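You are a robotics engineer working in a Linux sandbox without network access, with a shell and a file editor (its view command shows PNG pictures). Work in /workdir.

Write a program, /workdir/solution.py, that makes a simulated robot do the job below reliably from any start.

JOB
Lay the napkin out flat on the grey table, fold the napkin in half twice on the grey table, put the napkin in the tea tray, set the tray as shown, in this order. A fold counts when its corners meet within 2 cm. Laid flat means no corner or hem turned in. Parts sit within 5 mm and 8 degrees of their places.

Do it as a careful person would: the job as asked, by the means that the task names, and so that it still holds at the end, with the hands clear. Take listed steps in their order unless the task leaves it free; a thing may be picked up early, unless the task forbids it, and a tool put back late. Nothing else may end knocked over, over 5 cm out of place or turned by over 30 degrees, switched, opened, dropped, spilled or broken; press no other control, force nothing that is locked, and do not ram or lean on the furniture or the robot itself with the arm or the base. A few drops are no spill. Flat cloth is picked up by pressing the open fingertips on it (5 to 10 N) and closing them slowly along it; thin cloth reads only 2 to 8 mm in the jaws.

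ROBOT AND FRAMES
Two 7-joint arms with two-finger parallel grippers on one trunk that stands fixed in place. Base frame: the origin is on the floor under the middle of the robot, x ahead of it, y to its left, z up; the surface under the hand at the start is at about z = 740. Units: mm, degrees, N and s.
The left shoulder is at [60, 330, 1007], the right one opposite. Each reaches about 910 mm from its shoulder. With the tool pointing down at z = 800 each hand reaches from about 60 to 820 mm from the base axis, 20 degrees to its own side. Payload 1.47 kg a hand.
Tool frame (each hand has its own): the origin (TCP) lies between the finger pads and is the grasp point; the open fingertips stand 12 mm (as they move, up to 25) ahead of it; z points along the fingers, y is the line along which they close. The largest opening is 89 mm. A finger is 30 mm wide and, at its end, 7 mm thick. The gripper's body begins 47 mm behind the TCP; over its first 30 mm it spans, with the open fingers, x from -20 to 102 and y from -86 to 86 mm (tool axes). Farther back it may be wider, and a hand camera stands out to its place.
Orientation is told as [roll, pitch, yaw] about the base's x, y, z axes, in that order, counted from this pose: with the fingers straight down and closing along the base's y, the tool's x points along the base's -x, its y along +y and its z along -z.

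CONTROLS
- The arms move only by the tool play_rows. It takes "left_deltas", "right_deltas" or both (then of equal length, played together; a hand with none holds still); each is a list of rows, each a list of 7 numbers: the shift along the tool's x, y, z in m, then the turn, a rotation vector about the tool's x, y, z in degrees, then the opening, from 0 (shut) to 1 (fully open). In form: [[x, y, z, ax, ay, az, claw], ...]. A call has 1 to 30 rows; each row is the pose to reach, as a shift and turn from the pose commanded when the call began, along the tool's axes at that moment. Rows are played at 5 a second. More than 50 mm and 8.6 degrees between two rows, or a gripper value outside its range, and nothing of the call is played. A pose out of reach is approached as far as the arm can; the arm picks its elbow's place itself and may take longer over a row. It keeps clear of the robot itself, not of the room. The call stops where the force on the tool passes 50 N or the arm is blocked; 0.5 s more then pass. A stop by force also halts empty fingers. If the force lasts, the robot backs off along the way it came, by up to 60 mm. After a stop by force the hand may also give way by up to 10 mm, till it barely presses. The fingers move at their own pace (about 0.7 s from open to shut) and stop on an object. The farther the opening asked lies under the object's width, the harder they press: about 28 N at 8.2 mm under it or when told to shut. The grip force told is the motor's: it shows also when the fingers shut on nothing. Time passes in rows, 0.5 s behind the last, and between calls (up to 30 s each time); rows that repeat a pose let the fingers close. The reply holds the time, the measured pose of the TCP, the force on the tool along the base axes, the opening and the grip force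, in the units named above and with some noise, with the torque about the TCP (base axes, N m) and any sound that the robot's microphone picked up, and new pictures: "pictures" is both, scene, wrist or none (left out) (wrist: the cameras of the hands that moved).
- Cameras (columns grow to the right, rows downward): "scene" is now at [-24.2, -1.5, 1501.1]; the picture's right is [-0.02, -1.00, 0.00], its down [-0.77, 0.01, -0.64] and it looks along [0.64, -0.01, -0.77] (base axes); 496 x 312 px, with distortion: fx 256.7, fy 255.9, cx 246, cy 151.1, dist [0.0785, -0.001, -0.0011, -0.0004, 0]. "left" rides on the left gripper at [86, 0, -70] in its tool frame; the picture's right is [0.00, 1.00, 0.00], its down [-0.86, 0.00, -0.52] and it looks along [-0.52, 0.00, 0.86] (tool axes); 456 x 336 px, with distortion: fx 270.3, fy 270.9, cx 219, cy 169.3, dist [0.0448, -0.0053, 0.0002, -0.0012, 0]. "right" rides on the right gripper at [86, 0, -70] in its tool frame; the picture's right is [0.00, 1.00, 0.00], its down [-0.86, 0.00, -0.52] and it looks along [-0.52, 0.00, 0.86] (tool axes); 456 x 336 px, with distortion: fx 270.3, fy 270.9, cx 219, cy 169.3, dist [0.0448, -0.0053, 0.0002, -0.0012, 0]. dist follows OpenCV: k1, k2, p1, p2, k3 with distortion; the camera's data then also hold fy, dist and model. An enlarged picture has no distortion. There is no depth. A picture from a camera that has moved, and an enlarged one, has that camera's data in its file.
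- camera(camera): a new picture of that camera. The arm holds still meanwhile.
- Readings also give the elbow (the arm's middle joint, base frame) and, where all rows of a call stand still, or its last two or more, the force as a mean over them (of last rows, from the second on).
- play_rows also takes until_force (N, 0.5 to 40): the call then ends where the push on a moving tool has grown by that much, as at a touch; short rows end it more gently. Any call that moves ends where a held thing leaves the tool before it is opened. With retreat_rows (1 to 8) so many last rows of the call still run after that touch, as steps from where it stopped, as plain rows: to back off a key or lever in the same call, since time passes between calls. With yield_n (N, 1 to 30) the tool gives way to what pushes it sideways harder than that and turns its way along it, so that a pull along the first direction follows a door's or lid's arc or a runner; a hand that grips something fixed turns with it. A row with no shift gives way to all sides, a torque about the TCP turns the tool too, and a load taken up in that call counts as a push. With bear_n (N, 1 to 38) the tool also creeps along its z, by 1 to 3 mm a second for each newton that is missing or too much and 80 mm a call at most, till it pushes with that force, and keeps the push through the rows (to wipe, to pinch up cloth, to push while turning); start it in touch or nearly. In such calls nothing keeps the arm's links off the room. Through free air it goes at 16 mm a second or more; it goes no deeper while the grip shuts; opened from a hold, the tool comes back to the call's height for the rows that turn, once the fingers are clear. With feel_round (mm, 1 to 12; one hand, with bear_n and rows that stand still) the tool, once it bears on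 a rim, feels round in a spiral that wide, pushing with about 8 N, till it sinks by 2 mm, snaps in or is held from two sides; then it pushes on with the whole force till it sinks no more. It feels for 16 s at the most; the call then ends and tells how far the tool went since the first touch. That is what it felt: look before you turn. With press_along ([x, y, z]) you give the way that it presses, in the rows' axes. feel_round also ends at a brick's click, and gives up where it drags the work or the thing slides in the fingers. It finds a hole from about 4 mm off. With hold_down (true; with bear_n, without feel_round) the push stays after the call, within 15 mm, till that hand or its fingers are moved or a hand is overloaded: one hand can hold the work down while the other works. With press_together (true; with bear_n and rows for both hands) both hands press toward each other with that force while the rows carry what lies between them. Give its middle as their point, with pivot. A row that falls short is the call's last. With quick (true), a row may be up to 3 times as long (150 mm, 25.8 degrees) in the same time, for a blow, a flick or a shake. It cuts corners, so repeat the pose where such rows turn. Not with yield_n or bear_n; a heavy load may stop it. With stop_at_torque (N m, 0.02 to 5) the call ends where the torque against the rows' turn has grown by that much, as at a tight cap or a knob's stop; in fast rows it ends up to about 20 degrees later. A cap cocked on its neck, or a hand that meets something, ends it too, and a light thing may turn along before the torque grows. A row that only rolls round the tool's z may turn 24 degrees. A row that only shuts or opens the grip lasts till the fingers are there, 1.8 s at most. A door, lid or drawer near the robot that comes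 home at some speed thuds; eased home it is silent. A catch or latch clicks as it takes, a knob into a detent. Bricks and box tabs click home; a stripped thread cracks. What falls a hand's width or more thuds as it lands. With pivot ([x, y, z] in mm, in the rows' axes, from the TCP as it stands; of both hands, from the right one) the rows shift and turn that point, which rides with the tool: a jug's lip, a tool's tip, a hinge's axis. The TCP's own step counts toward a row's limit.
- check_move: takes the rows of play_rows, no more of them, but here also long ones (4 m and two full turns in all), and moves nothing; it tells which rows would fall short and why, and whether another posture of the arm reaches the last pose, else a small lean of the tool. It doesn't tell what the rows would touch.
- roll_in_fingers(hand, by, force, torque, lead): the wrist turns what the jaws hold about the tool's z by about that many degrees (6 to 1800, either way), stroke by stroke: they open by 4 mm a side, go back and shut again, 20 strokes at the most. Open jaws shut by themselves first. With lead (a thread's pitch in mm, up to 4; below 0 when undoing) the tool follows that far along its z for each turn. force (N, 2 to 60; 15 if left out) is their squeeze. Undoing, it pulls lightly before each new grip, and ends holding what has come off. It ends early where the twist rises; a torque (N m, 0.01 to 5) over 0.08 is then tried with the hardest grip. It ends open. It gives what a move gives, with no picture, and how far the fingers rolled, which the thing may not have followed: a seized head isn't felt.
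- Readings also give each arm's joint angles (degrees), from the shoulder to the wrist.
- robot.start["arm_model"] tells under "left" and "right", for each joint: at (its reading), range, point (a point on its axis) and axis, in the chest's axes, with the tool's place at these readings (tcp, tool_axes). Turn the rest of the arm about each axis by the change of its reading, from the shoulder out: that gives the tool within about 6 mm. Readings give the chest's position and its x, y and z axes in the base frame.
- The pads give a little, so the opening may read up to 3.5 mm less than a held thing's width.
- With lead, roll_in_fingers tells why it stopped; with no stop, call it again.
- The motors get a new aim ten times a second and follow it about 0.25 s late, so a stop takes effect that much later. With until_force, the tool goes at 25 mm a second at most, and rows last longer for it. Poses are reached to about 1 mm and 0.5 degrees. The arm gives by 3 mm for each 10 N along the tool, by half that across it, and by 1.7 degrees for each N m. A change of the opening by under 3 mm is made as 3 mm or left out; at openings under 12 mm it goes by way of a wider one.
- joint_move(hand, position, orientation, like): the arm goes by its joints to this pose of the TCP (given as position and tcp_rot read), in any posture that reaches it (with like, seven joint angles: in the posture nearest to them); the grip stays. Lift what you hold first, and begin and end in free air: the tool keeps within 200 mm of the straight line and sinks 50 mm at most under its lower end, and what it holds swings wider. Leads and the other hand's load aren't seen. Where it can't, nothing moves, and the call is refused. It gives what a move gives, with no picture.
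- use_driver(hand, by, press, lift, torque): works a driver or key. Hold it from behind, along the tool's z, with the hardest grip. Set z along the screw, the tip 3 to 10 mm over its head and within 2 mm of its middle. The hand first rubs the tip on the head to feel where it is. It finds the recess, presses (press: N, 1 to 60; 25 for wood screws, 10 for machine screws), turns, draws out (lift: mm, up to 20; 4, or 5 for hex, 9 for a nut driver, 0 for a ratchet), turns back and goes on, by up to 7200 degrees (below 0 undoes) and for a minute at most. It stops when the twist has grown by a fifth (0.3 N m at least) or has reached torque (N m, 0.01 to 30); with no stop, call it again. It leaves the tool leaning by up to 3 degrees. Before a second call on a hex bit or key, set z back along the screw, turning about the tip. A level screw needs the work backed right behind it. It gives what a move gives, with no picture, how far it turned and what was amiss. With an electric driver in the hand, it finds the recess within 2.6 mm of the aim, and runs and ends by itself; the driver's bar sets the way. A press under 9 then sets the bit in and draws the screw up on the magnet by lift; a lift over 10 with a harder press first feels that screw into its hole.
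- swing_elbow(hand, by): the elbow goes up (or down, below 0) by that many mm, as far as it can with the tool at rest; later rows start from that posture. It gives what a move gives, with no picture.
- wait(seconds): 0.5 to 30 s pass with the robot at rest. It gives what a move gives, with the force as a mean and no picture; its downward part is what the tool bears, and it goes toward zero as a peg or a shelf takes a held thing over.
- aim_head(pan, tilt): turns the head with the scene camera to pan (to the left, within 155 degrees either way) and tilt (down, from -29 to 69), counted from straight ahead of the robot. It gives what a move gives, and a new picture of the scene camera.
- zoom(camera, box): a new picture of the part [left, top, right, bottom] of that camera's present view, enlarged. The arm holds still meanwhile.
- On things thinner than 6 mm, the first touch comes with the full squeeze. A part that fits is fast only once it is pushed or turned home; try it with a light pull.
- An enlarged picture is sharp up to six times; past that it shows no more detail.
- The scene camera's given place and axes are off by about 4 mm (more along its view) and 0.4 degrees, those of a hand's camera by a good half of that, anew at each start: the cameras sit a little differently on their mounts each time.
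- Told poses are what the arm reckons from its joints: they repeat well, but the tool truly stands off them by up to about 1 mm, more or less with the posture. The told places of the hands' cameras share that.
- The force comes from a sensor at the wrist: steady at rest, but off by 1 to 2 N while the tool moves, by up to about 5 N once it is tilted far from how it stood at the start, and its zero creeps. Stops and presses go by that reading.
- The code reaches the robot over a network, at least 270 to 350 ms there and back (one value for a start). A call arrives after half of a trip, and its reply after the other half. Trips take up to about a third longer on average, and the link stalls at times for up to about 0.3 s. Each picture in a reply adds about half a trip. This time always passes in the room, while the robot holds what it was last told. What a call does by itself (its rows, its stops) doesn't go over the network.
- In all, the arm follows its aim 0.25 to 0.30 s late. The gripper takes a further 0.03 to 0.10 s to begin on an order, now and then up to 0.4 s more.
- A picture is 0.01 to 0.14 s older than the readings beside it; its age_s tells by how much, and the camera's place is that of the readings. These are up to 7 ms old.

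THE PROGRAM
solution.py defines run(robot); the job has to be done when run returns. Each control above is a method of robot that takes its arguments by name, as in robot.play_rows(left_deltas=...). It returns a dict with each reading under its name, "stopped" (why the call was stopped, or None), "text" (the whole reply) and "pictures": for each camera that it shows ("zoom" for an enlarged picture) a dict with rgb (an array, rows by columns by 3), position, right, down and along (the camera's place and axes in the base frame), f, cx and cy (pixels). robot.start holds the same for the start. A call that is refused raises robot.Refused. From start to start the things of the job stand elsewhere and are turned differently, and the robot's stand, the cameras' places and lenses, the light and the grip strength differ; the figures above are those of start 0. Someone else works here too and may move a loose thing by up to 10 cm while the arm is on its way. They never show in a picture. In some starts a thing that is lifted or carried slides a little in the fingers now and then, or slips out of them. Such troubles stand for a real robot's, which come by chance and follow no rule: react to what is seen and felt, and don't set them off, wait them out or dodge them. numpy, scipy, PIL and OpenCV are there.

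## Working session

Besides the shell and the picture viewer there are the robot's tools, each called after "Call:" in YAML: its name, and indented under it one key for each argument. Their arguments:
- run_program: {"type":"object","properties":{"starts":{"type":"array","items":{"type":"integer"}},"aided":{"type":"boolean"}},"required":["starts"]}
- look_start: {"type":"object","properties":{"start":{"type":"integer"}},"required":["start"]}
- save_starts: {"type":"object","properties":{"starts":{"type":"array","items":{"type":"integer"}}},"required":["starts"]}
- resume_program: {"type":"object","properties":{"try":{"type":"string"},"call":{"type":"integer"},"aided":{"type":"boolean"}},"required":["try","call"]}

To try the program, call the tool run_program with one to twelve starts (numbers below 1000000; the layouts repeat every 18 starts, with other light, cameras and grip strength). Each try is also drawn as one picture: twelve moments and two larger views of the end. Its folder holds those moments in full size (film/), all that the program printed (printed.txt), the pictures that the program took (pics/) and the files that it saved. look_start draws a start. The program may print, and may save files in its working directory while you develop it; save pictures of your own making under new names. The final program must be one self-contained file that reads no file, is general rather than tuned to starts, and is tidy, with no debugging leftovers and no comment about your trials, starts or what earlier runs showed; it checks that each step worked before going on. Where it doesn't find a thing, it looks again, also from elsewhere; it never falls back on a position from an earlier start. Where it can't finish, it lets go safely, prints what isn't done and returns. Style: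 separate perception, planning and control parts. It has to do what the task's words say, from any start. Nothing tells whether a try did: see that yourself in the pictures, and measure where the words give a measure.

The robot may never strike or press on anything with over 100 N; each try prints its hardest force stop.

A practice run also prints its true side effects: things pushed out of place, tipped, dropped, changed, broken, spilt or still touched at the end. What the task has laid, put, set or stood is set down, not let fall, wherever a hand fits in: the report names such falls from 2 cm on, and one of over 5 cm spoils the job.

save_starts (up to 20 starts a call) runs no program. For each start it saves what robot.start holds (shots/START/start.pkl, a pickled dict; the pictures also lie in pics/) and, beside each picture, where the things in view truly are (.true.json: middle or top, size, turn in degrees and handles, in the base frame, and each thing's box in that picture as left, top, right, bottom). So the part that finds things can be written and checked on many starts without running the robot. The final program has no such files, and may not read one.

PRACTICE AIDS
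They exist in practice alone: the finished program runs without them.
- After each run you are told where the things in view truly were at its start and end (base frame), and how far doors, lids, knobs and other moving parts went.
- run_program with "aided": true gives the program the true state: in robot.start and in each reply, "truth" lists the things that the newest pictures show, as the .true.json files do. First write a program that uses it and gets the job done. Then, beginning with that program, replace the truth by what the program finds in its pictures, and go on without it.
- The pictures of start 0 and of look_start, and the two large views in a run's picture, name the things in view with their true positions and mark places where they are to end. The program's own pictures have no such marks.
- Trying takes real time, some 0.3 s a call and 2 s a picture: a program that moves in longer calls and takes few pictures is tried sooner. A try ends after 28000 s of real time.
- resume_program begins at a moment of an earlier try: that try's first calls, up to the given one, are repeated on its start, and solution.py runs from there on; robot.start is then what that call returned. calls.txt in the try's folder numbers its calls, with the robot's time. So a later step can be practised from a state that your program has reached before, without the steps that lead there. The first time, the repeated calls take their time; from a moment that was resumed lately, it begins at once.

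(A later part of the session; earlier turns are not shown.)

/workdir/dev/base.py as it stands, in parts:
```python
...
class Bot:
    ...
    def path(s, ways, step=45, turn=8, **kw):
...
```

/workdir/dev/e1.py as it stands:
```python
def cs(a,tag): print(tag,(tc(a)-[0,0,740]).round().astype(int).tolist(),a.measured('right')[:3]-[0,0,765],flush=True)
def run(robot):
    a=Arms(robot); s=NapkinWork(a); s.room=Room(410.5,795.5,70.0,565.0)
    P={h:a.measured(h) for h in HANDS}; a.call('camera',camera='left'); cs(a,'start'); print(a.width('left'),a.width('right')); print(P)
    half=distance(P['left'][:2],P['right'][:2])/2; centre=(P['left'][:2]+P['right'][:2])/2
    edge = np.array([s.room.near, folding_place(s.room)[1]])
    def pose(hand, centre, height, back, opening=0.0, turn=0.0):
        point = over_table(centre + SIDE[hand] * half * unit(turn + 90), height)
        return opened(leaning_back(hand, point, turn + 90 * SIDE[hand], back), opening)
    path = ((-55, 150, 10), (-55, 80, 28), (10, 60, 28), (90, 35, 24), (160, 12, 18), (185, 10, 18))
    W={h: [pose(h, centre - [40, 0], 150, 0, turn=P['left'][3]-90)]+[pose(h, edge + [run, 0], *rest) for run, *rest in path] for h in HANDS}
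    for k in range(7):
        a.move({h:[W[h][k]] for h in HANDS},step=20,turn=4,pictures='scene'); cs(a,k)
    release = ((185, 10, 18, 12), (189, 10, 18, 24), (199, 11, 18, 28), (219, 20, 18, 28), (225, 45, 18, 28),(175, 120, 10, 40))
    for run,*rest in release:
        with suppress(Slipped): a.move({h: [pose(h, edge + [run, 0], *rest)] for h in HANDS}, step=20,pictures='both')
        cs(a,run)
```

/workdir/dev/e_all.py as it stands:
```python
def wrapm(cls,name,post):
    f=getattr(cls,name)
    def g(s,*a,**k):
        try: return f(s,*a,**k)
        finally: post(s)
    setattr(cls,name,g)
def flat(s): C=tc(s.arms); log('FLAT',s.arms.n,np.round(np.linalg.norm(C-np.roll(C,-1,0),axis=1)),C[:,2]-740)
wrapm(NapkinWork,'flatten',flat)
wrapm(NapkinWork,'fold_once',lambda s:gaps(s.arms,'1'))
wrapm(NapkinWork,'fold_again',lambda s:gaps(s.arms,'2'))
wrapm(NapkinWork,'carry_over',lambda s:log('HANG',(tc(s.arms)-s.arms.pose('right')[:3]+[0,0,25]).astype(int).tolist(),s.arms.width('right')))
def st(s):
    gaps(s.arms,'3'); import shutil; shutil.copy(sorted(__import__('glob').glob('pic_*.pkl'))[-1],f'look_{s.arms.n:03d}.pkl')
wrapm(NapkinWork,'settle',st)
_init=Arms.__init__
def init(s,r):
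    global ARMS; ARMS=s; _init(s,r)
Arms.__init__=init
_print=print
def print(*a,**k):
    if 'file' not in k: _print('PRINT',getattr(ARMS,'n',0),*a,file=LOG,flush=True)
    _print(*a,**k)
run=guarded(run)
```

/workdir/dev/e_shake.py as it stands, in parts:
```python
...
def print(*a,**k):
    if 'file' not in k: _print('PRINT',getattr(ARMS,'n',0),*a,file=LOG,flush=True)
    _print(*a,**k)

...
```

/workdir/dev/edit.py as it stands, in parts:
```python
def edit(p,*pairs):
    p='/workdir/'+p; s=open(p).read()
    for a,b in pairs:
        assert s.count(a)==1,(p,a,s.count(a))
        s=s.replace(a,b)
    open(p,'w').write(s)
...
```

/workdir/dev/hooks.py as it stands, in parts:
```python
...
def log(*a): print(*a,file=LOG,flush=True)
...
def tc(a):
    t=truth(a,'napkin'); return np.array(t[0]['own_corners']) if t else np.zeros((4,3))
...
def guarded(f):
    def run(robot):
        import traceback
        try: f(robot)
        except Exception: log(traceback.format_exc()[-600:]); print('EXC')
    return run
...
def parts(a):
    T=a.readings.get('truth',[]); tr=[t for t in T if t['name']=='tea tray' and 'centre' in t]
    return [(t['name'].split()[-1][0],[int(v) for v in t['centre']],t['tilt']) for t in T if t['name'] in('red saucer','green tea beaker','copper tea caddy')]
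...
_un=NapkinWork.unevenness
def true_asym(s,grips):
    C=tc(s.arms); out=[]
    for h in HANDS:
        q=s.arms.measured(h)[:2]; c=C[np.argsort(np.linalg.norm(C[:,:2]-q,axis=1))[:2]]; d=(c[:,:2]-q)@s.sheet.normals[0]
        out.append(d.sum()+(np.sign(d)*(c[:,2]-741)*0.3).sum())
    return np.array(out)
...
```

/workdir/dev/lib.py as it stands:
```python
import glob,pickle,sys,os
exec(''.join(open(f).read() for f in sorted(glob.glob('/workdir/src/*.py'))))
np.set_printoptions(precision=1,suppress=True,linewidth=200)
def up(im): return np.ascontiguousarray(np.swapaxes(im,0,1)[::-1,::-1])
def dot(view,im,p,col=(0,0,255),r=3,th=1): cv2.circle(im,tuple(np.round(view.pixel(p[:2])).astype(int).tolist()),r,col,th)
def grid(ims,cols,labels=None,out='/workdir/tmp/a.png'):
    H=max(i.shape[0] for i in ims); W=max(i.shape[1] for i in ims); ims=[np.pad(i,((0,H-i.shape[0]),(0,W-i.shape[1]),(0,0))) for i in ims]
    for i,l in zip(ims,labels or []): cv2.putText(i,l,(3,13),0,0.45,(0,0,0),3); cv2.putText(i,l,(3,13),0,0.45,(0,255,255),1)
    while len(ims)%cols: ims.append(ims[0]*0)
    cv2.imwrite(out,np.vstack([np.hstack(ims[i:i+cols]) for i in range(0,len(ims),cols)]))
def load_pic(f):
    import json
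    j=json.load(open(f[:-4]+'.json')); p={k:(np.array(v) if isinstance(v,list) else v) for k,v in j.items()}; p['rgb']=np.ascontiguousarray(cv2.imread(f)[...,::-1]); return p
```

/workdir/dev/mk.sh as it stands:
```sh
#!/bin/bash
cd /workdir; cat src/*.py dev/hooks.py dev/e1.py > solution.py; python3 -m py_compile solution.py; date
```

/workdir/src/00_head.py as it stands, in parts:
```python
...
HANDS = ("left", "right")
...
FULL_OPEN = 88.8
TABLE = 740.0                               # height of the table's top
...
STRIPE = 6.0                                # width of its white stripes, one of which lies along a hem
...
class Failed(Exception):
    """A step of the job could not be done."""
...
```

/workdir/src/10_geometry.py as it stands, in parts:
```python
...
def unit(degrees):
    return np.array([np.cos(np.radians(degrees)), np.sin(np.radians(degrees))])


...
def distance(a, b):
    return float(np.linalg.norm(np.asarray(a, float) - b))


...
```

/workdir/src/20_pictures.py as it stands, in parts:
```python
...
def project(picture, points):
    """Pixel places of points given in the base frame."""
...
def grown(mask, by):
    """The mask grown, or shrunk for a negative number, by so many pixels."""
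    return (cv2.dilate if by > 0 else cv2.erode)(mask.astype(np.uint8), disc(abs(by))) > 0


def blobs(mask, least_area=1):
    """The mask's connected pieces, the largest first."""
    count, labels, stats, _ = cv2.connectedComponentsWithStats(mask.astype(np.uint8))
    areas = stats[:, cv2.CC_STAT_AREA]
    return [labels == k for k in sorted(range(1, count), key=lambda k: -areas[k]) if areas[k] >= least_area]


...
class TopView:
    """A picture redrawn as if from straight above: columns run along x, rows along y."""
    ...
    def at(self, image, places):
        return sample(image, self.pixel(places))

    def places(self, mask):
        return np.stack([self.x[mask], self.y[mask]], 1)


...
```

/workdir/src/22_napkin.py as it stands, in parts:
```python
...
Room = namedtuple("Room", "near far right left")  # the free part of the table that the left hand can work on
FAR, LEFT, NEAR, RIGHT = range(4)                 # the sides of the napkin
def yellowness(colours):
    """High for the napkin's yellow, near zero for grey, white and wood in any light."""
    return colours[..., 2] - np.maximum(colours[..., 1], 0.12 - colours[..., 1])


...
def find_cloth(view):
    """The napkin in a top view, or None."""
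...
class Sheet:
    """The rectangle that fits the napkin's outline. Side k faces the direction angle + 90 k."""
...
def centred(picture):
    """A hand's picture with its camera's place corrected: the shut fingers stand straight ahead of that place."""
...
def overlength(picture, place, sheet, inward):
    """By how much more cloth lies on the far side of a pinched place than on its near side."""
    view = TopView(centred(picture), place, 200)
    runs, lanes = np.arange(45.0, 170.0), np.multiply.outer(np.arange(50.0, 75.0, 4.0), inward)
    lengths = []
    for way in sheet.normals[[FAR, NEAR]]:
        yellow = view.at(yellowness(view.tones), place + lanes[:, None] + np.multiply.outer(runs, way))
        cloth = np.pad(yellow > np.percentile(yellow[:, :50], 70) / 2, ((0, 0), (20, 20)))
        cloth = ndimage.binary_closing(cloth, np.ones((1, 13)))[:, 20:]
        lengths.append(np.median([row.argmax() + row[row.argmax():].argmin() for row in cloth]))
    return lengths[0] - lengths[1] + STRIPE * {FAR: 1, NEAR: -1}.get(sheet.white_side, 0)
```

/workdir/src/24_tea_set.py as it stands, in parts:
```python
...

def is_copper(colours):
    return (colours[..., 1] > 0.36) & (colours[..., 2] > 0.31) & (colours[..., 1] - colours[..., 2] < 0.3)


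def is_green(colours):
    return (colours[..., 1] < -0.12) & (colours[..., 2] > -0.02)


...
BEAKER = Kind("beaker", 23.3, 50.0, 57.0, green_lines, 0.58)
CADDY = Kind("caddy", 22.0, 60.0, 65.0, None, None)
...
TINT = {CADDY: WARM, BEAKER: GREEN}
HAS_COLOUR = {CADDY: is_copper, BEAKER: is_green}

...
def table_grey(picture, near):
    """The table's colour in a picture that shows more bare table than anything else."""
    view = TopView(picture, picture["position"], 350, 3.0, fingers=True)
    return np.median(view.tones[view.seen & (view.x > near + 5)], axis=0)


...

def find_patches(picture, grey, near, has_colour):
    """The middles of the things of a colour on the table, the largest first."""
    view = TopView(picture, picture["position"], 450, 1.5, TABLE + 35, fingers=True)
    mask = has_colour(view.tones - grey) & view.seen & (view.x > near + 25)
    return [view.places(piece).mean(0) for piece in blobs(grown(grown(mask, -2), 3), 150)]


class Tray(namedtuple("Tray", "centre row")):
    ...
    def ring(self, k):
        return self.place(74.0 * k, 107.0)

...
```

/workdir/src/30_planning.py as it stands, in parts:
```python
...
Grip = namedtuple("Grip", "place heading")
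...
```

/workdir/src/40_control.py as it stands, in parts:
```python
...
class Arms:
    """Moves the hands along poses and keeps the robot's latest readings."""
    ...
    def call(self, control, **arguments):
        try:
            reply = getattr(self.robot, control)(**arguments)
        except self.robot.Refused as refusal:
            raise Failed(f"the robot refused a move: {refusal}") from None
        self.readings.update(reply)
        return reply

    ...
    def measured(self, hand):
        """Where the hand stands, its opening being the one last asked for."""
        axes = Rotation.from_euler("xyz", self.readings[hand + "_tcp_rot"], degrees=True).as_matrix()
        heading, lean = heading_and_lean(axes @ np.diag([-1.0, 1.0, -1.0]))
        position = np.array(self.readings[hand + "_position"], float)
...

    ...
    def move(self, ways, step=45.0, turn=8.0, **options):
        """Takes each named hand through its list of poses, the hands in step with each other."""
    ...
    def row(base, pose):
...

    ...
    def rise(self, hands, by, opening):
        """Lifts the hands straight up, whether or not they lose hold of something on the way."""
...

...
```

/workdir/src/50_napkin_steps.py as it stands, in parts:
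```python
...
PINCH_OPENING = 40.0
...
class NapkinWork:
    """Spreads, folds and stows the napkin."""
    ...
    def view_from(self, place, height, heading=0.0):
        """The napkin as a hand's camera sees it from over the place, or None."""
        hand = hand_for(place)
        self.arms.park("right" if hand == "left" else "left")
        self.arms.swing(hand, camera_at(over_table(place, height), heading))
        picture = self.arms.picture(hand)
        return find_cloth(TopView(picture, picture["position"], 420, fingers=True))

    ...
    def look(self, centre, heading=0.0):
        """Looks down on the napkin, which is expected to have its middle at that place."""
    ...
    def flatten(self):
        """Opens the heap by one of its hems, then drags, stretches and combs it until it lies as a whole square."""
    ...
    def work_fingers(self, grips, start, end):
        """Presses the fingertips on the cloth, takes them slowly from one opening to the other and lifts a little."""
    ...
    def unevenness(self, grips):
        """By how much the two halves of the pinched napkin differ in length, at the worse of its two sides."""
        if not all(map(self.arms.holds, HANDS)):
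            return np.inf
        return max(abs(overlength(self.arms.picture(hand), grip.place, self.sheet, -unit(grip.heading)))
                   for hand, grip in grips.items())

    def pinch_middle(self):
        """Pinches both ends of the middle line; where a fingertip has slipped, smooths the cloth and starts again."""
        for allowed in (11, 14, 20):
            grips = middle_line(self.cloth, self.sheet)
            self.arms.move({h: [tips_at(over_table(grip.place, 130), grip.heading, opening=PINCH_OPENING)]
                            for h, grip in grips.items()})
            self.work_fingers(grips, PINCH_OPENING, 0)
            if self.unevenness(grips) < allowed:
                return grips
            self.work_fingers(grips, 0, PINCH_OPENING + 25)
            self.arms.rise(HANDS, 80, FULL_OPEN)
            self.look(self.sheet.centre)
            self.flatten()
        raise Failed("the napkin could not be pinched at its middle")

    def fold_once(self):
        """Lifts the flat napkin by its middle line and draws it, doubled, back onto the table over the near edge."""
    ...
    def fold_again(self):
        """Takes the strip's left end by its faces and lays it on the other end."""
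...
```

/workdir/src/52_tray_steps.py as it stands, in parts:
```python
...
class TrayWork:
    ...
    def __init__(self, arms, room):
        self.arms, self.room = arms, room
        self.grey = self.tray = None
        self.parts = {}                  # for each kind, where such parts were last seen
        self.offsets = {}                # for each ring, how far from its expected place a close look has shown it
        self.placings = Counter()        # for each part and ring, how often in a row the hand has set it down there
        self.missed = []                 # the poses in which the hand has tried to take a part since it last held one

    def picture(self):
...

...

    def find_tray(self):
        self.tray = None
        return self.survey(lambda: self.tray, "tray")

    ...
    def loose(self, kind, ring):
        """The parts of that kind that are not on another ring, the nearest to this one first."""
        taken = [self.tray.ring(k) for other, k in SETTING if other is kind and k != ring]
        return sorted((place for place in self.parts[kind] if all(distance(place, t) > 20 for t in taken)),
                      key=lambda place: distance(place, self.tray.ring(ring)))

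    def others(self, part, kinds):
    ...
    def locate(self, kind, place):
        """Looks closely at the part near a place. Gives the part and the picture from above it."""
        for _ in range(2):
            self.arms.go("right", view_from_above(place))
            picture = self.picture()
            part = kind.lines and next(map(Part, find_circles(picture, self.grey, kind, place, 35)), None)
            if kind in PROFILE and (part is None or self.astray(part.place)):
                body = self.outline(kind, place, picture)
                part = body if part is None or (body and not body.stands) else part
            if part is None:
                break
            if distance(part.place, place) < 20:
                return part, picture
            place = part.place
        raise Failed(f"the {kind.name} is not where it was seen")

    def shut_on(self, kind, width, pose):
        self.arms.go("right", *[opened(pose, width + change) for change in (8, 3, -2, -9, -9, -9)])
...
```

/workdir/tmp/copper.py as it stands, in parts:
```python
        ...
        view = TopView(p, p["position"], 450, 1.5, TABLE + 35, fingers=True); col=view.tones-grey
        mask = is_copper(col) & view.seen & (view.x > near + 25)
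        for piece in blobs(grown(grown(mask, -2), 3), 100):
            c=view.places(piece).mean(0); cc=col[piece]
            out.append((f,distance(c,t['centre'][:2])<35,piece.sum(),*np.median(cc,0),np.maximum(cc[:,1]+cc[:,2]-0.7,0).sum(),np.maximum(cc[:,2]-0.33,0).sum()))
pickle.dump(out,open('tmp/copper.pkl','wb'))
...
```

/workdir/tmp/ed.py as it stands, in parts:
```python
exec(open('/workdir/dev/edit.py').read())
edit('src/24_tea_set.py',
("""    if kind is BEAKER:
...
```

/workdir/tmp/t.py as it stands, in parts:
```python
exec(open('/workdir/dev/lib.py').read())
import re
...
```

View /workdir/tmp/a.png

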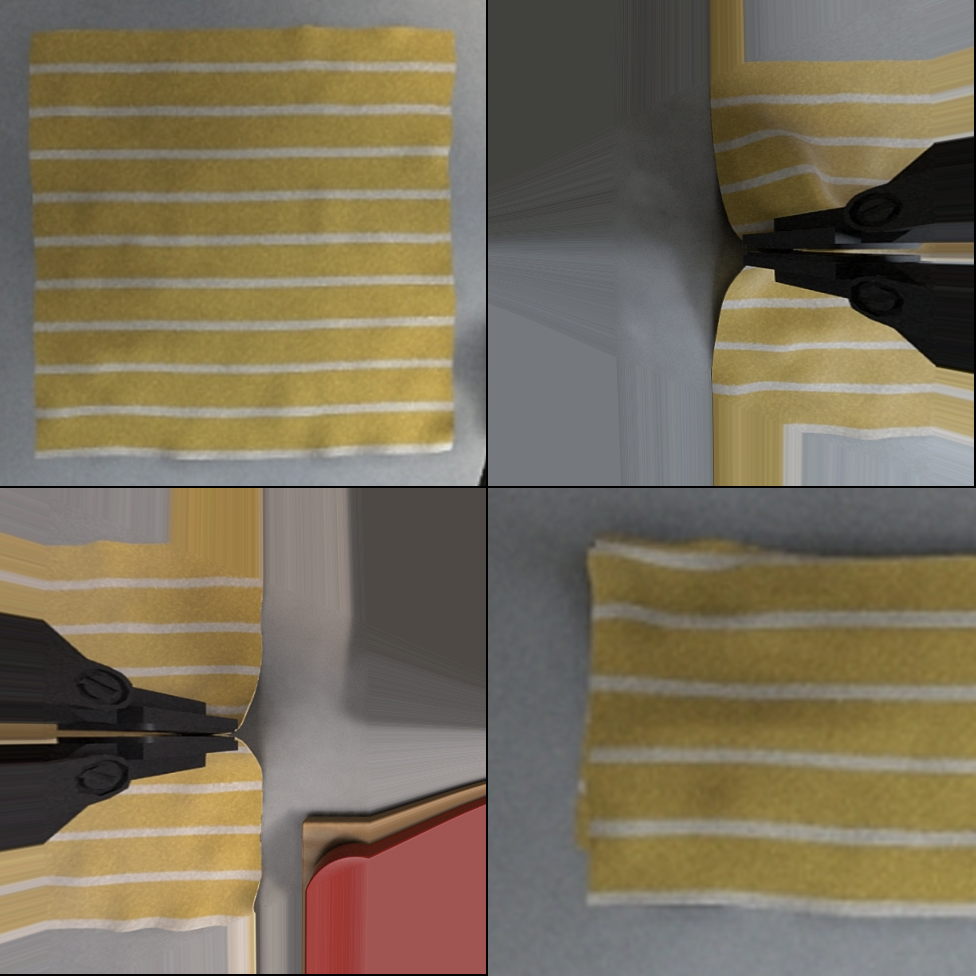

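Call:
resume_program:
  try: "078_start355"
  call: 62
  aided: true

```text
start 355: the program ran to its end; ended at 170 s after 14 calls; force stops 0; side effects: none; picture: runs/085_start355/film.png
truly, at the start (base frame, mm): napkin middle [653.0, 408.0, 758.0], its own corners [[547.0, 418.0, 741.0], [652.0, 494.0, 745.0], [792.0, 414.0, 741.0], [610.0, 330.0, 741.0]], 35% lying open; grey table top [750.0, -35.0, 740.0], turned 90.0 degrees; tea tray top [678.0, -306.0, 745.0], turned -97.0 degrees; tea tray middle [684.0, -256.0, 749.0], turned -97.0 degrees; red saucer middle [492.0, -70.0, 756.0], turned -90.0 degrees; green tea beaker middle [492.0, -218.0, 774.0], turned -90.0 degrees; red saucer middle [492.0, -146.0, 756.0], turned -90.0 degrees; green tea beaker middle [499.0, -433.0, 765.0], turned -7.0 degrees; copper tea caddy middle [501.0, -327.0, 779.0], turned 18.0 degrees; cup board middle [492.0, -210.0, 744.0], turned -90.0 degrees
truly, at the end (base frame, mm): napkin middle [538.0, 222.0, 742.0], its own corners [[466.0, 370.0, 741.0], [490.0, 374.0, 741.0], [463.0, 80.0, 741.0], [467.0, 77.0, 741.0]], 50% lying open; grey table top [750.0, -35.0, 740.0], turned 90.0 degrees; tea tray top [678.0, -306.0, 745.0], turned -97.0 degrees; tea tray middle [684.0, -256.0, 749.0], turned -97.0 degrees; red saucer middle [492.0, -70.0, 756.0], turned -90.0 degrees; green tea beaker middle [492.0, -218.0, 774.0], turned -90.0 degrees; red saucer middle [492.0, -146.0, 756.0], turned -90.0 degrees; cup board middle [492.0, -210.0, 744.0], turned -90.0 degrees; tea tray leaflet middle [967.0, 109.0, 873.0], turned -93.0 degrees
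truly, parts that move: green mailer left front ear turns from 90 (shut) to 0 (open) degrees: -0 at the start, -0 to -0 on the way, -0 at the end; green mailer front wall turns from 90 (shut) to 0 (open) degrees: -0 at the start, -0 to -0 on the way, -0 at the end
start [[457, 289, 1], [707, 288, 1], [713, -6, 1], [464, -4, 1]] [585.8   7.1  24. ]
1.9 1.9
{'left': array([583.6, 271.2, 789. ,  90.6,  -0.2,  -0.2,   0. ]), 'right': array([585.8,   7.1, 789. , -89.6,  -0.1,  -0. ,   0. ])}
0 [[556, 288, 21], [560, 276, 33], [555, 1, 14], [554, 2, 20]] [545.9   8.  148.3]
1 [[351, 365, 21], [366, 354, 30], [349, 76, 15], [347, 77, 22]] [360.   83.1 148.9]
2 [[366, 365, -44], [378, 348, -41], [363, 77, -55], [354, 78, -43]] [367.3  85.4  77.3]
3 [[406, 369, -65], [416, 368, -51], [414, 78, -74], [412, 78, -65]] [432.5  85.2  56.7]
4 [[385, 367, -21], [400, 370, -6], [402, 79, -31], [402, 77, -24]] [510.7  85.3  33.5]
5 [[444, 371, 1], [466, 373, 1], [439, 80, 1], [443, 77, 1]] [575.2  84.6  11.6]
6 [[467, 371, 1], [490, 374, 1], [463, 80, 1], [467, 77, 1]] [597.4  85.    9.5]
185 [[466, 370, 1], [490, 374, 1], [463, 80, 1], [467, 77, 1]] [597.8  85.3   9.4]
189 [[466, 370, 1], [490, 374, 1], [463, 80, 1], [467, 77, 1]] [600.7  84.4  10.2]
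199 [[466, 370, 1], [490, 374, 1], [463, 80, 1], [467, 77, 1]] [611.2  85.1  10.3]
219 [[466, 370, 1], [490, 374, 1], [463, 80, 1], [467, 77, 1]] [628.6  85.8  20.1]
225 [[466, 370, 1], [490, 374, 1], [463, 80, 1], [467, 77, 1]] [633.1  84.7  45. ]
175 [[466, 370, 1], [490, 374, 1], [463, 80, 1], [467, 77, 1]] [586.9  85.5 119.4]
```

```bash
cd /workdir; ls runs/085_start355/pics/*.png | xargs -n1 basename | tr '\n' ' '; python3 - <<'E'
s=open('dev/e1.py').read()
s=s[:s.index('    for k in range(7):')]+'''    def z(tag):
        p=a.call('camera',camera='scene')['pictures']['scene']; c=project(p,(a.measured('left')[:3]+tc(a)[1])/2); a.call('zoom',camera='scene',box=[int(c[0]-42),int(c[1]-30),int(c[0]+42),int(c[1]+30)]); a.call('camera',camera='left'); cs(a,tag)
    z(0)
    for t in (0.3,0.6):
        a.move({h:[P[h]+t*(W[h][0]-P[h])] for h in HANDS},step=20,turn=4); z(t)
    ts=(np.r_[np.arange(102,146,3.0)]-24)/126
    a.move({h:[P[h]+t*(W[h][0]-P[h]) for t in ts]+[W[h][0]] for h in HANDS},step=20,turn=4); z(1)
    a.move({h:W[h][1:] for h in HANDS},step=20,turn=4,pictures='scene'); cs(a,6)
'''
open('dev/e1.py','w').write(s)
E
bash dev/mk.sh
```

```text
083_right.png 084_left.png 085_scene.png 086_scene.png 087_scene.png 088_scene.png 089_scene.png 090_scene.png 091_scene.png 092_left.png 092_right.png 092_scene.png 093_left.png 093_right.png 093_scene.png 094_left.png 094_right.png 094_scene.png 095_left.png 095_right.png 095_scene.png 096_left.png 096_right.png 096_scene.png 097_left.png 097_right.png 097_scene.png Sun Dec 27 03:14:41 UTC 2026
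```

Call:
resume_program:
  try: "078_start355"
  call: 62
  aided: true

```text
start 355: the program ran to its end; ended at 164 s after 18 calls; force stops 0; side effects: tt cloth is still touched; picture: runs/086_start355/film.png
truly, at the start (base frame, mm): napkin middle [653.0, 408.0, 758.0], its own corners [[547.0, 418.0, 741.0], [652.0, 494.0, 745.0], [792.0, 414.0, 741.0], [610.0, 330.0, 741.0]], 35% lying open; grey table top [750.0, -35.0, 740.0], turned 90.0 degrees; tea tray top [678.0, -306.0, 745.0], turned -97.0 degrees; tea tray middle [684.0, -256.0, 749.0], turned -97.0 degrees; red saucer middle [492.0, -70.0, 756.0], turned -90.0 degrees; green tea beaker middle [492.0, -218.0, 774.0], turned -90.0 degrees; red saucer middle [492.0, -146.0, 756.0], turned -90.0 degrees; green tea beaker middle [499.0, -433.0, 765.0], turned -7.0 degrees; copper tea caddy middle [501.0, -327.0, 779.0], turned 18.0 degrees; cup board middle [492.0, -210.0, 744.0], turned -90.0 degrees
truly, at the end (base frame, mm): napkin middle [537.0, 221.0, 743.0], its own corners [[468.0, 370.0, 741.0], [492.0, 373.0, 741.0], [464.0, 79.0, 741.0], [467.0, 76.0, 741.0]], 47% lying open; grey table top [750.0, -35.0, 740.0], turned 90.0 degrees; tea tray top [678.0, -306.0, 745.0], turned -97.0 degrees; tea tray middle [684.0, -256.0, 749.0], turned -97.0 degrees; red saucer middle [492.0, -70.0, 756.0], turned -90.0 degrees; green tea beaker middle [492.0, -218.0, 774.0], turned -90.0 degrees; red saucer middle [492.0, -146.0, 756.0], turned -90.0 degrees; cup board middle [492.0, -210.0, 744.0], turned -90.0 degrees; tea tray leaflet middle [967.0, 109.0, 873.0], turned -93.0 degrees
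start [[457, 289, 1], [707, 288, 1], [713, -6, 1], [464, -4, 1]] [585.7   7.2  23.9]
1.9 1.9
{'left': array([583.7, 271.1, 789.1,  90.6,  -0.2,  -0.2,   0. ]), 'right': array([585.7,   7.2, 788.9, -89.6,  -0.1,  -0. ,   0. ])}
0 [[457, 289, 1], [707, 288, 1], [713, -6, 1], [464, -4, 1]] [585.7   7.2  23.9]
0.3 [[459, 286, 1], [667, 288, 1], [675, -2, 1], [474, -5, 1]] [573.9   7.4  60.5]
0.6 [[480, 287, 1], [610, 290, 1], [624, 0, 1], [497, -5, 1]] [562.1   7.1  98.9]
1 [[554, 289, 22], [564, 275, 34], [556, 1, 16], [554, 1, 22]] [545.6   8.1 150.6]
6 [[468, 370, 1], [491, 373, 1], [464, 79, 1], [467, 76, 1]] [597.2  85.   10.3]
```

```bash
cd /workdir; python3 - <<'E'
exec(open('dev/lib.py').read())
z=sorted(glob.glob('runs/086_start355/pics/*zoom*.png')); l=sorted(glob.glob('runs/086_start355/pics/*_left.png'))[-4:]
print(z,l)
grid([cv2.resize(cv2.imread(f),(456,326)) for f in z]+[cv2.imread(f) for f in l],4)
E
```

```text
['runs/086_start355/pics/087_zoom.png', 'runs/086_start355/pics/091_zoom.png', 'runs/086_start355/pics/095_zoom.png', 'runs/086_start355/pics/099_zoom.png'] ['runs/086_start355/pics/088_left.png', 'runs/086_start355/pics/092_left.png', 'runs/086_start355/pics/096_left.png', 'runs/086_start355/pics/100_left.png']
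```

View /workdir/tmp/a.png

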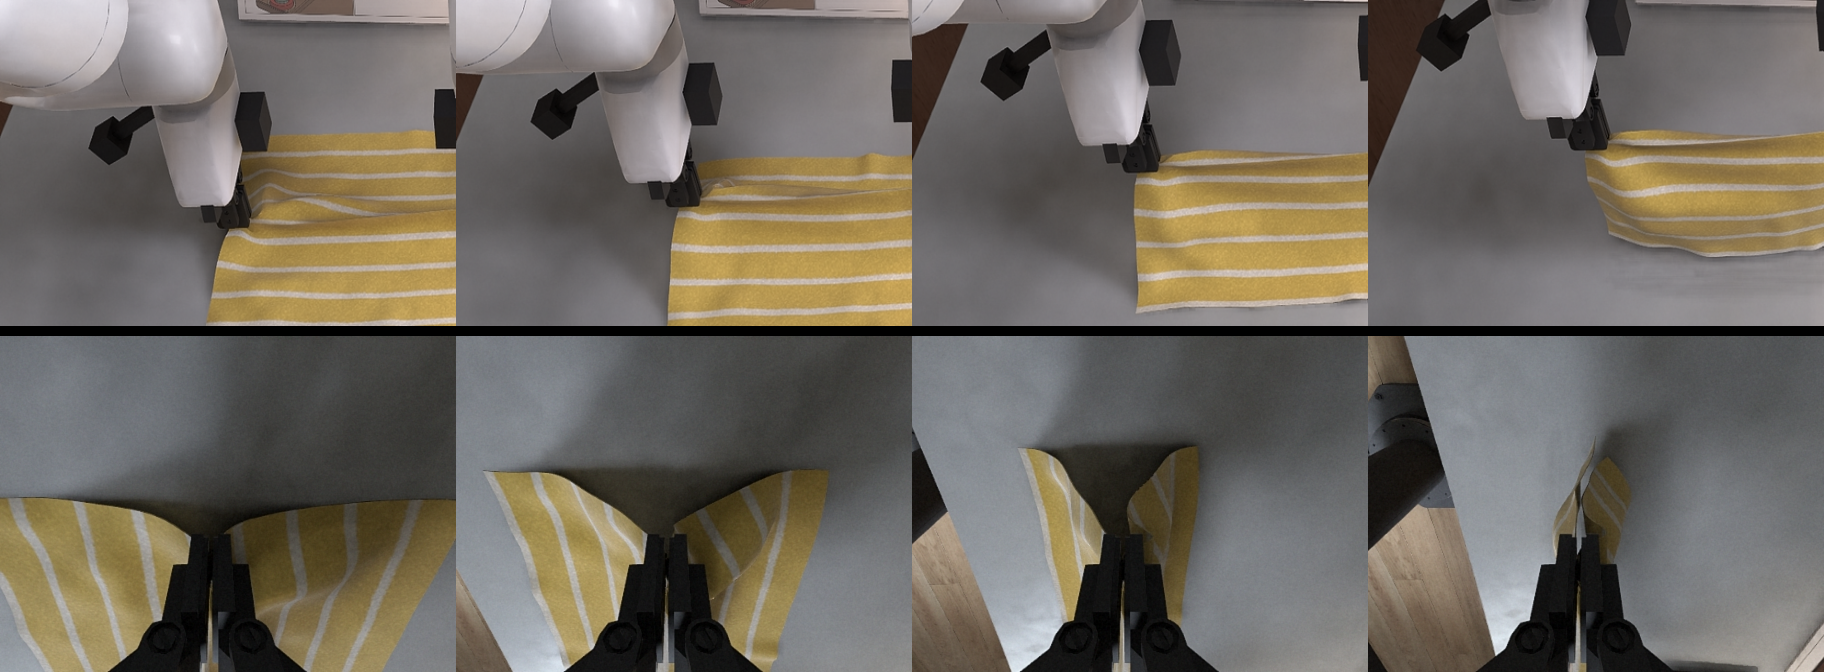

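```bash
cd /workdir; python3 - <<'E'
import glob,re,ast,numpy as np
from collections import defaultdict
R=defaultdict(list)
for f in sorted(glob.glob('runs/*/log.txt')):
    run=f.split('/')[1]; asym=''
    for l in open(f):
        if l.startswith('ASYM'): asym=l.strip()[:70]
        m=re.match(r'GAPS1 \[.*?\] (\[\[.*\]\])',l)
        if m:
            g=np.array(ast.literal_eval(m.group(1))); h=np.hypot(g[:,0],g[:,1]).max()
            R[run[:3]].append(round(h))
            if h>11 and int(run[:3])>=45: print(run,g.tolist(),asym)
for k,v in R.items(): print(k,sorted(v))
E
grep -h ASYM runs/07[37]*/log.txt | cut -c1-60 | tr '\n' ';'
```

```text
048_start148 [[-256, 79, 0], [-272, 86, 0]] ASYM 86 true [1. 0.] seen [-1, 15] w 2.1 2.1
048_start149 [[3, -11, 17], [1, -8, 0]] ASYM 42 true [-2.  3.] seen [-6, 6] w 2.2 2.2
051_start172 [[-21, -7, 5], [0, -8, 0]] ASYM 94 true [-6.  2.] seen [-1, 6] w 1.9 1.9
051_start177 [[-3, -4, 1], [9, 7, 11]] ASYM 74 true [-0.  6.] seen [1, -5] w 1.9 1.9
057_start195 [[-2, -2, 1], [11, 11, 10]] ASYM 76 true [0. 7.] seen [-1, -4] w 2.0 2.0
034 [2, 5, 9, 12, 13, 15, 26, 31, 36, 40, 44]
039 [7, 11, 12, 17, 19, 27, 30, 33, 33, 46]
042 [5, 6, 6, 9, 9, 12, 14, 22, 30, 43, 66, 268]
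043 [3, 5, 9, 10, 11, 21, 38, 269, 276, 281, 290]
048 [4, 5, 5, 6, 7, 8, 8, 9, 9, 9, 11, 285]
051 [2, 2, 2, 3, 4, 5, 5, 6, 7, 8, 11, 22]
053 [3]
057 [2, 3, 4, 5, 5, 5, 6, 6, 6, 9, 9, 16]
073 [2, 4, 4, 4, 4, 4, 5, 5, 6, 6, 6, 8]
077 [3, 3, 3, 3, 4, 4, 5, 5, 5, 5, 6, 6]
ASYM 80 true [-4.  2.] seen [9, -1] w 2.4 2.1;ASYM 64 true [-1. -2.] seen [1, 1] w 2.1 2.1;ASYM 79 true [-1.  0.] seen [6, 1] w 2.0 2.0;ASYM 80 true [1. 0.] seen [-3, 4] w 2.1 2.1;ASYM 95 true [-1. -0.] seen [3, -2] w 1.9 1.9;ASYM 89 true [-2. -0.] seen [-2, -2] w 2.4 2.4;ASYM 164 true [2. 2.] seen [-4, 4] w 2.0 2.0;ASYM 83 true [-2.  4.] seen [0, 5] w 2.1 2.1;ASYM 82 true [-4.  1.] seen [6, 3] w 2.0 2.0;ASYM 93 true [-1. -0.] seen [2, 0] w 1.9 1.9;ASYM 78 true [ 0. -0.] seen [-3, 0] w 1.9 2.6;ASYM 102 true [1. 1.] seen [-1, -4] w 2.0 2.3;ASYM 71 true [1. 0.] seen [0, -1] w 2.4 2.4;ASYM 86 true [1. 2.] seen [4, 6] w 2.0 2.0;ASYM 85 true [-2.  2.] seen [5, 7] w 2.0 2.0;ASYM 60 true [-0. -0.] seen [-2, 0] w 2.0 2.0;ASYM 102 true [-0.  4.] seen [2, -1] w 2.0 2.0;ASYM 85 true [-3.  0.] seen [3, 1] w 2.1 2.1;ASYM 66 true [0. 2.] seen [-1, 4] w 1.9 1.9;ASYM 81 true [-1.  1.] seen [-4, -1] w 2.0 2.0;ASYM 75 true [-2.  5.] seen [3, 2] w 2.0 2.0;ASYM 87 true [-1. -1.] seen [6, 7] w 2.0 2.0;ASYM 83 true [3. 4.] seen [6, 3] w 2.0 2.0;ASYM 83 true [1. 2.] seen [6, -1] w 1.9 1.9;
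```

```bash
cd /workdir; python3 - <<'E'
exec(open('dev/edit.py').read())
edit('src/22_napkin.py',('''    """By how much more cloth lies on the far side of a pinched place than on its near side."""
    view = TopView(centred(picture), place, 200)
    runs, lanes = np.arange(45.0, 170.0), np.multiply.outer(np.arange(50.0, 75.0, 4.0), inward)
    lengths = []
    for way in sheet.normals[[FAR, NEAR]]:
        yellow = view.at(yellowness(view.tones), place + lanes[:, None] + np.multiply.outer(runs, way))
        cloth = np.pad(yellow > np.percentile(yellow[:, :50], 70) / 2, ((0, 0), (20, 20)))
        cloth = ndimage.binary_closing(cloth, np.ones((1, 13)))[:, 20:]
        lengths.append(np.median([row.argmax() + row[row.argmax():].argmin() for row in cloth]))
    return lengths[0] - lengths[1] + STRIPE * {FAR: 1, NEAR: -1}.get(sheet.white_side, 0)
''','''    """By how much the cloth trails farther on the far side of a pinched and lifted place than on its near side."""
    view = TopView(centred(picture), place, 200)
    runs, lanes = np.arange(140.0, 40.0, -1), np.multiply.outer(np.arange(6.0, 36.0, 3.0), inward)
    bare = []
    for way in sheet.normals[[FAR, NEAR]]:
        yellow = view.at(yellowness(view.tones), place + lanes[:, None] + np.multiply.outer(runs, way))
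        bare.append(np.median((yellow > np.mean(np.percentile(yellow, (10, 90)))).argmax(1)))
    return bare[1] - bare[0] + STRIPE * {FAR: 1, NEAR: -1}.get(sheet.white_side, 0)
'''))
edit('src/50_napkin_steps.py',('''        """By how much the two halves of the pinched napkin differ in length, at the worse of its two sides."""
        if not all(map(self.arms.holds, HANDS)):
            return np.inf
''','''        """Lifts the pinches until the corners draw in. Tells how far the halves differ, at the worse side."""
        if not all(map(self.arms.holds, HANDS)):
            return np.inf
        self.arms.rise(HANDS, 42, 0)
'''),('''        """Pinches both ends of the middle line; where a fingertip has slipped, smooths the cloth and starts again."""
''','''        """Pinches both ends of the middle line; after a slip or a pleat, smooths the cloth and starts again."""
'''))
edit('src/24_tea_set.py',('''def find_patches(picture, grey, near, has_colour):
    """The middles of the things of a colour on the table, the largest first."""
    view = TopView(picture, picture["position"], 450, 1.5, TABLE + 35, fingers=True)
    mask = has_colour(view.tones - grey) & view.seen & (view.x > near + 25)
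    return [view.places(piece).mean(0) for piece in blobs(grown(grown(mask, -2), 3), 150)]
''','''def find_patches(picture, grey, near, colouring):
    """The middles of the things of a colour on the table, those that show most of it first."""
    view = TopView(picture, picture["position"], 450, 1.5, TABLE + 35, fingers=True)
    strength = colouring(view.tones - grey)
    pieces = blobs(grown(grown((strength > 0) & view.seen & (view.x > near + 25), -2), 3), 150)
    return [view.places(piece).mean(0) for piece in sorted(pieces, key=lambda piece: -strength[piece].clip(0).sum())]
'''),('''def is_copper(colours):
    return (colours[..., 1] > 0.36) & (colours[..., 2] > 0.31) & (colours[..., 1] - colours[..., 2] < 0.3)


def is_green(colours):
    return (colours[..., 1] < -0.12) & (colours[..., 2] > -0.02)
''','''def copperness(colours):
    """Above nought for copper; the tray's wood comes close to it in warm light."""
    return np.min([colours[..., 1] - 0.36, colours[..., 2] - 0.31, 0.3 - colours[..., 1] + colours[..., 2]], axis=0)


def greenness(colours):
    return np.minimum(-0.12 - colours[..., 1], colours[..., 2] + 0.02)
'''),('HAS_COLOUR = {CADDY: is_copper, BEAKER: is_green}','COLOURING = {CADDY: copperness, BEAKER: greenness}'))
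E
sed -i 's/is_green/greenness/; s/is_copper/copperness/; s/HAS_COLOUR/COLOURING/' src/52_tray_steps.py
python3 - <<'E'
exec(open('/workdir/dev/lib.py').read())
p=load_pic('runs/078_start355/pics/074_left.png'); c=find_cloth(TopView(p,p['position'],420,fingers=True)); S=Sheet(c)
for n in ('092','096'):
    q=load_pic(f'runs/086_start355/pics/{n}_left.png'); print(overlength(q,q['position'][:2]-[0,86],S,np.array([0,-1.])))
p=load_pic('runs/078_start351/pics/313_right.png'); near=260.5; grey=table_grey(p,near); print(find_patches(p,grey,near,copperness))
s=open('tmp/copper.py').read().replace('is_copper(col)','(copperness(col)>0)').replace('np.maximum(cc[:,2]-0.33,0).sum()','copperness(cc).clip(0).sum()'); exec(s)
view = TopView(p, p["position"], 450, 1.5, TABLE + 35, fingers=True)
p=load_pic('runs/078_start351/pics/313_right.png'); near=260.5; grey=table_grey(p,near);view = TopView(p, p["position"], 450, 1.5, TABLE + 35, fingers=True); st=copperness(view.tones-grey)
print([st[m].clip(0).sum() for m in blobs(grown(grown((st > 0) & view.seen & (view.x > near + 25), -2), 3), 150)])
E
```

```text
-8.5
-19.0
[array([ 389.1, -580.7]), array([ 609.2, -395.2]), array([ 582.7, -482.2])]
7035
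102 262 45
true
[[ 343.     -0.96    0.43    0.36   75.35   41.2 ]
 [ 663.44   -0.89    0.44    0.37   80.23   43.66]
 [ 706.1    -0.79    0.44    0.38  120.33   60.65]
 [1023.     -0.57    0.49    0.46  218.3   109.45]
 [1335.5    -0.25    0.54    0.52  395.54  188.52]
 [1443.55   -0.09    0.58    0.61  472.91  217.9 ]
 [1487.      0.08    0.6     0.63  506.34  237.24]]
false
[[104.    -1.79   0.38   0.33   4.12   2.41]
 [104.44  -1.79   0.38   0.33   4.14   2.49]
 [108.2   -1.75   0.38   0.34   6.05   2.81]
 [203.    -1.49   0.4    0.35  13.09   6.03]
 [601.6   -1.22   0.43   0.37  60.69  28.45]
 [937.24  -0.76   0.45   0.37  75.99  37.98]
 [972.    -0.42   0.46   0.37  85.12  41.15]]
[np.float32(20.12832), np.float32(63.400513), np.float32(5.1364427)]
```

```bash
cd /workdir; python3 - <<'E'
exec(open('/workdir/dev/lib.py').read())
ims=[]
for n in ('092','096'):
    q=load_pic(f'runs/086_start355/pics/{n}_left.png'); pl=q['position'][:2]-[0,86]; print(pl,centred(q)['position']-q['position'])
    v=TopView(centred(q),pl,150,0.5); im=v.rgb[...,::-1].copy(); dot(v,im,pl)
    for C in ([[459,286],[667,288]] if n=='092' else [[480,287],[610,290]]): dot(v,im,np.array(C),(255,0,0))
    ims.append(up(im))
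grid(ims,2)
E
```

```text
[570.1 271.7] [ 3.  0. -0.]
[557.4 271.8] [ 3.  0. -0.]
```

View /workdir/tmp/a.png

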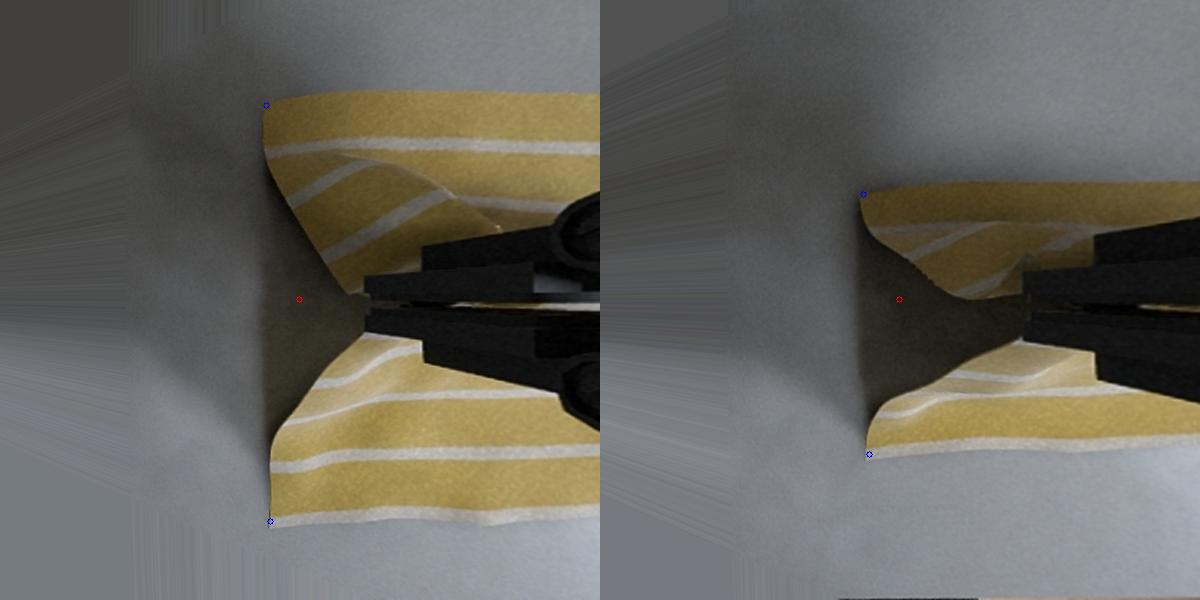

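```bash
cd /workdir; python3 - <<'E'
exec(open('dev/edit.py').read())
edit('src/22_napkin.py',('np.arange(140.0, 40.0, -1), np.multiply.outer(np.arange(6.0, 36.0, 3.0), inward)','np.arange(130.0, 20.0, -1), np.multiply.outer(np.arange(-8.0, 12.0, 2.0), inward)'))
edit('src/50_napkin_steps.py',('self.arms.rise(HANDS, 42, 0)','self.arms.rise(HANDS, 62, 0)'))
edit('src/52_tray_steps.py',('''        self.missed = []  ''','''        self.blanks = []                 # the places where a close look has not shown the part that was expected
        self.missed = []  '''),
('''            self.parts[CADDY] = find_patches(picture, self.grey, near, copperness)[:1]
''','''            self.parts[CADDY] = sorted(find_patches(picture, self.grey, near, copperness), key=self.doubt)[:1]
'''),
('''    def find_tray(self):
''','''    def doubt(self, place):
        return sum(distance(place, blank) < 30 for blank in self.blanks)

    def find_tray(self):
'''),
('''        """The parts of that kind that are not on another ring, the nearest to this one first."""
''','''        """The parts of that kind that are not on another ring, the surest and the nearest to this one first."""
'''),
('''                      key=lambda place: distance(place, self.tray.ring(ring)))
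''','''                      key=lambda place: (self.doubt(place), distance(place, self.tray.ring(ring))))
'''),
('''            place = part.place
        raise Failed(f"the {kind.name} is not where it was seen")
''','''            place = part.place
        self.blanks.append(place)
        raise Failed(f"the {kind.name} is not where it was seen")
'''))
E
cat > dev/e_pinch.py <<'E'
exec(open('/workdir/dev/e_all.py').read().replace('run=guarded(run)','')) if False else None
E
python3 - <<'E'
s=open('/workdir/dev/e_all.py').read().replace('run=guarded(run)','''
def run(robot):
    a=Arms(robot); s=NapkinWork(a); s.room=Room(410.5,795.5,70.0,565.0); a.camera_error['left']=np.array([-3.,0])
    s.cloth=find_cloth(TopView(p:=a.picture('left'),p['position'],420,fingers=True)); s.sheet=Sheet(s.cloth)
    s.fold_once(); s.fold_again()
run=guarded(run)''')
open('/workdir/dev/e1.py','w').write(s)
E
grep -n "zoom\|rise" dev/e1.py | head; sed -i "s/def true_asym(s,grips):/def true_asym(s,grips):/" dev/e1.py; bash dev/mk.sh; sed -n 50,58p runs/078_start355/calls.txt
```

```text
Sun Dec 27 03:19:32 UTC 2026
50 116.4 s camera
51 120.4 s joint_move
52 120.7 s camera
53 124.6 s joint_move
54 125.0 s camera
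55 126.6 s joint_move
56 127.0 s camera
57 131.4 s play_rows
58 133.2 s play_rows
```

```bash
cd /workdir; python3 - <<'E'
s=open('/workdir/dev/e_all.py').read().replace('run=guarded(run)','''
def run(robot):
    import types
    a=Arms(robot); s=NapkinWork(a); s.room=Room(410.5,795.5,70.0,565.0); a.camera_error['left']=np.array([-3.,0])
    s.sheet=types.SimpleNamespace(normals=np.array([unit(90*k) for k in range(4)]),white_side=NEAR,centre=np.array([585.,140]))
    grips={h:Grip(a.measured(h)[:2],a.measured(h)[3]) for h in HANDS}
    print(s.unevenness(grips))
    s.work_fingers(grips, 0, PINCH_OPENING + 25); a.rise(HANDS, 80, FULL_OPEN); s.look(s.sheet.centre); s.flatten()
    s.fold_once()
run=guarded(run)''')
open('/workdir/dev/e1.py','w').write(s)
E
bash dev/mk.sh
```

```text
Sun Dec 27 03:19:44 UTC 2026
```

Call:
resume_program:
  try: "078_start355"
  call: 62
  aided: true

```text
start 355: the program ran to its end; ended at 382 s after 96 calls; force stops 0; side effects: none; picture: runs/087_start355/film.png
truly, at the start (base frame, mm): napkin middle [653.0, 408.0, 758.0], its own corners [[547.0, 418.0, 741.0], [652.0, 494.0, 745.0], [792.0, 414.0, 741.0], [610.0, 330.0, 741.0]], 35% lying open; grey table top [750.0, -35.0, 740.0], turned 90.0 degrees; tea tray top [678.0, -306.0, 745.0], turned -97.0 degrees; tea tray middle [684.0, -256.0, 749.0], turned -97.0 degrees; red saucer middle [492.0, -70.0, 756.0], turned -90.0 degrees; green tea beaker middle [492.0, -218.0, 774.0], turned -90.0 degrees; red saucer middle [492.0, -146.0, 756.0], turned -90.0 degrees; green tea beaker middle [499.0, -433.0, 765.0], turned -7.0 degrees; copper tea caddy middle [501.0, -327.0, 779.0], turned 18.0 degrees; cup board middle [492.0, -210.0, 744.0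], turned -90.0 degrees
truly, at the end (base frame, mm): napkin middle [532.0, 214.0, 742.0], its own corners [[464.0, 360.0, 742.0], [467.0, 363.0, 741.0], [464.0, 69.0, 741.0], [466.0, 64.0, 741.0]], 51% lying open; grey table top [750.0, -35.0, 740.0], turned 90.0 degrees; tea tray top [678.0, -306.0, 745.0], turned -97.0 degrees; tea tray middle [684.0, -256.0, 749.0], turned -97.0 degrees; red saucer middle [492.0, -70.0, 756.0], turned -90.0 degrees; green tea beaker middle [492.0, -218.0, 774.0], turned -90.0 degrees; red saucer middle [492.0, -146.0, 756.0], turned -90.0 degrees; green tea beaker middle [499.0, -433.0, 765.0], turned -7.0 degrees; copper tea caddy middle [501.0, -327.0, 779.0], turned 18.0 degrees; cup board middle [492.0, -210.0, 744.0], turned -90.0 degrees
truly, parts that move: green mailer left front ear turns from 90 (shut) to 0 (open) degrees: -0 at the start, -0 to -0 on the way, -0 at the end
27.0
```

```bash
cd /workdir; d=$(ls -d runs/*_start355 | tail -1); grep -E "^ASYM|^GAPS|^FLAT|^sheet|Error|Failed" $d/log.txt | cut -c1-120; python3 - <<E
exec(open('/workdir/dev/lib.py').read())
fs=sorted(glob.glob('$d/pics/*_left.png'))[:12]
grid([cv2.resize(cv2.imread(f),None,fx=0.7,fy=0.7,interpolation=cv2.INTER_AREA) for f in fs],4,[os.path.basename(f) for f in fs])
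E
```

```text
ASYM 3 true [-33.  -6.] seen [-27, -9] w 1.9 1.9
sheet [591.1 140. ] [183.9 287.9] 8.0 25.8 6.3 True 2
sheet [659.   68.7] [156.1 187.7] 11.6 54.5 25.4 True 2
sheet [712.8 520.8] [146.5 202.3] 22.1 46.5 22.9 True 2
sheet [533.1 258.3] [298.8 290.1] 28.3 136.4 128.1 True 2
sheet [527.4 265. ] [289.9 289.1] 27.2 124.0 118.9 True 2
sheet [503.6 414.4] [287.3 287. ] 27.6 117.3 110.4 True 0
sheet [621.1 223.4] [276.3 289.3] -2.7 8.7 3.4 True 2
sheet [551.1 214. ] [296.5 288. ] 1.3 8.0 4.0 True 2
sheet [523.9 216.5] [250.9 289.1] 0.9 6.4 3.7 True 2
sheet [560.1 219.4] [299.  291.1] -0.6 5.0 4.3 True 2
sheet [585.2 219.2] [299.7 291.4] -0.8 5.0 5.0 True 2
sheet [585.  219.1] [299.5 291.3] -0.8 5.8 4.9 True 2
FLAT 82 [288. 291. 293. 292.] [1. 1. 1. 1.]
ASYM 89 true [-0. -4.] seen [6, -8] w 1.9 1.9
sheet [536.5 215.9] [148.3 297.1] 0.3 6.7 6.4 True 2
GAPS1 [4.4 5.4] [[-3, -3, 1], [2, -5, 0]]
```

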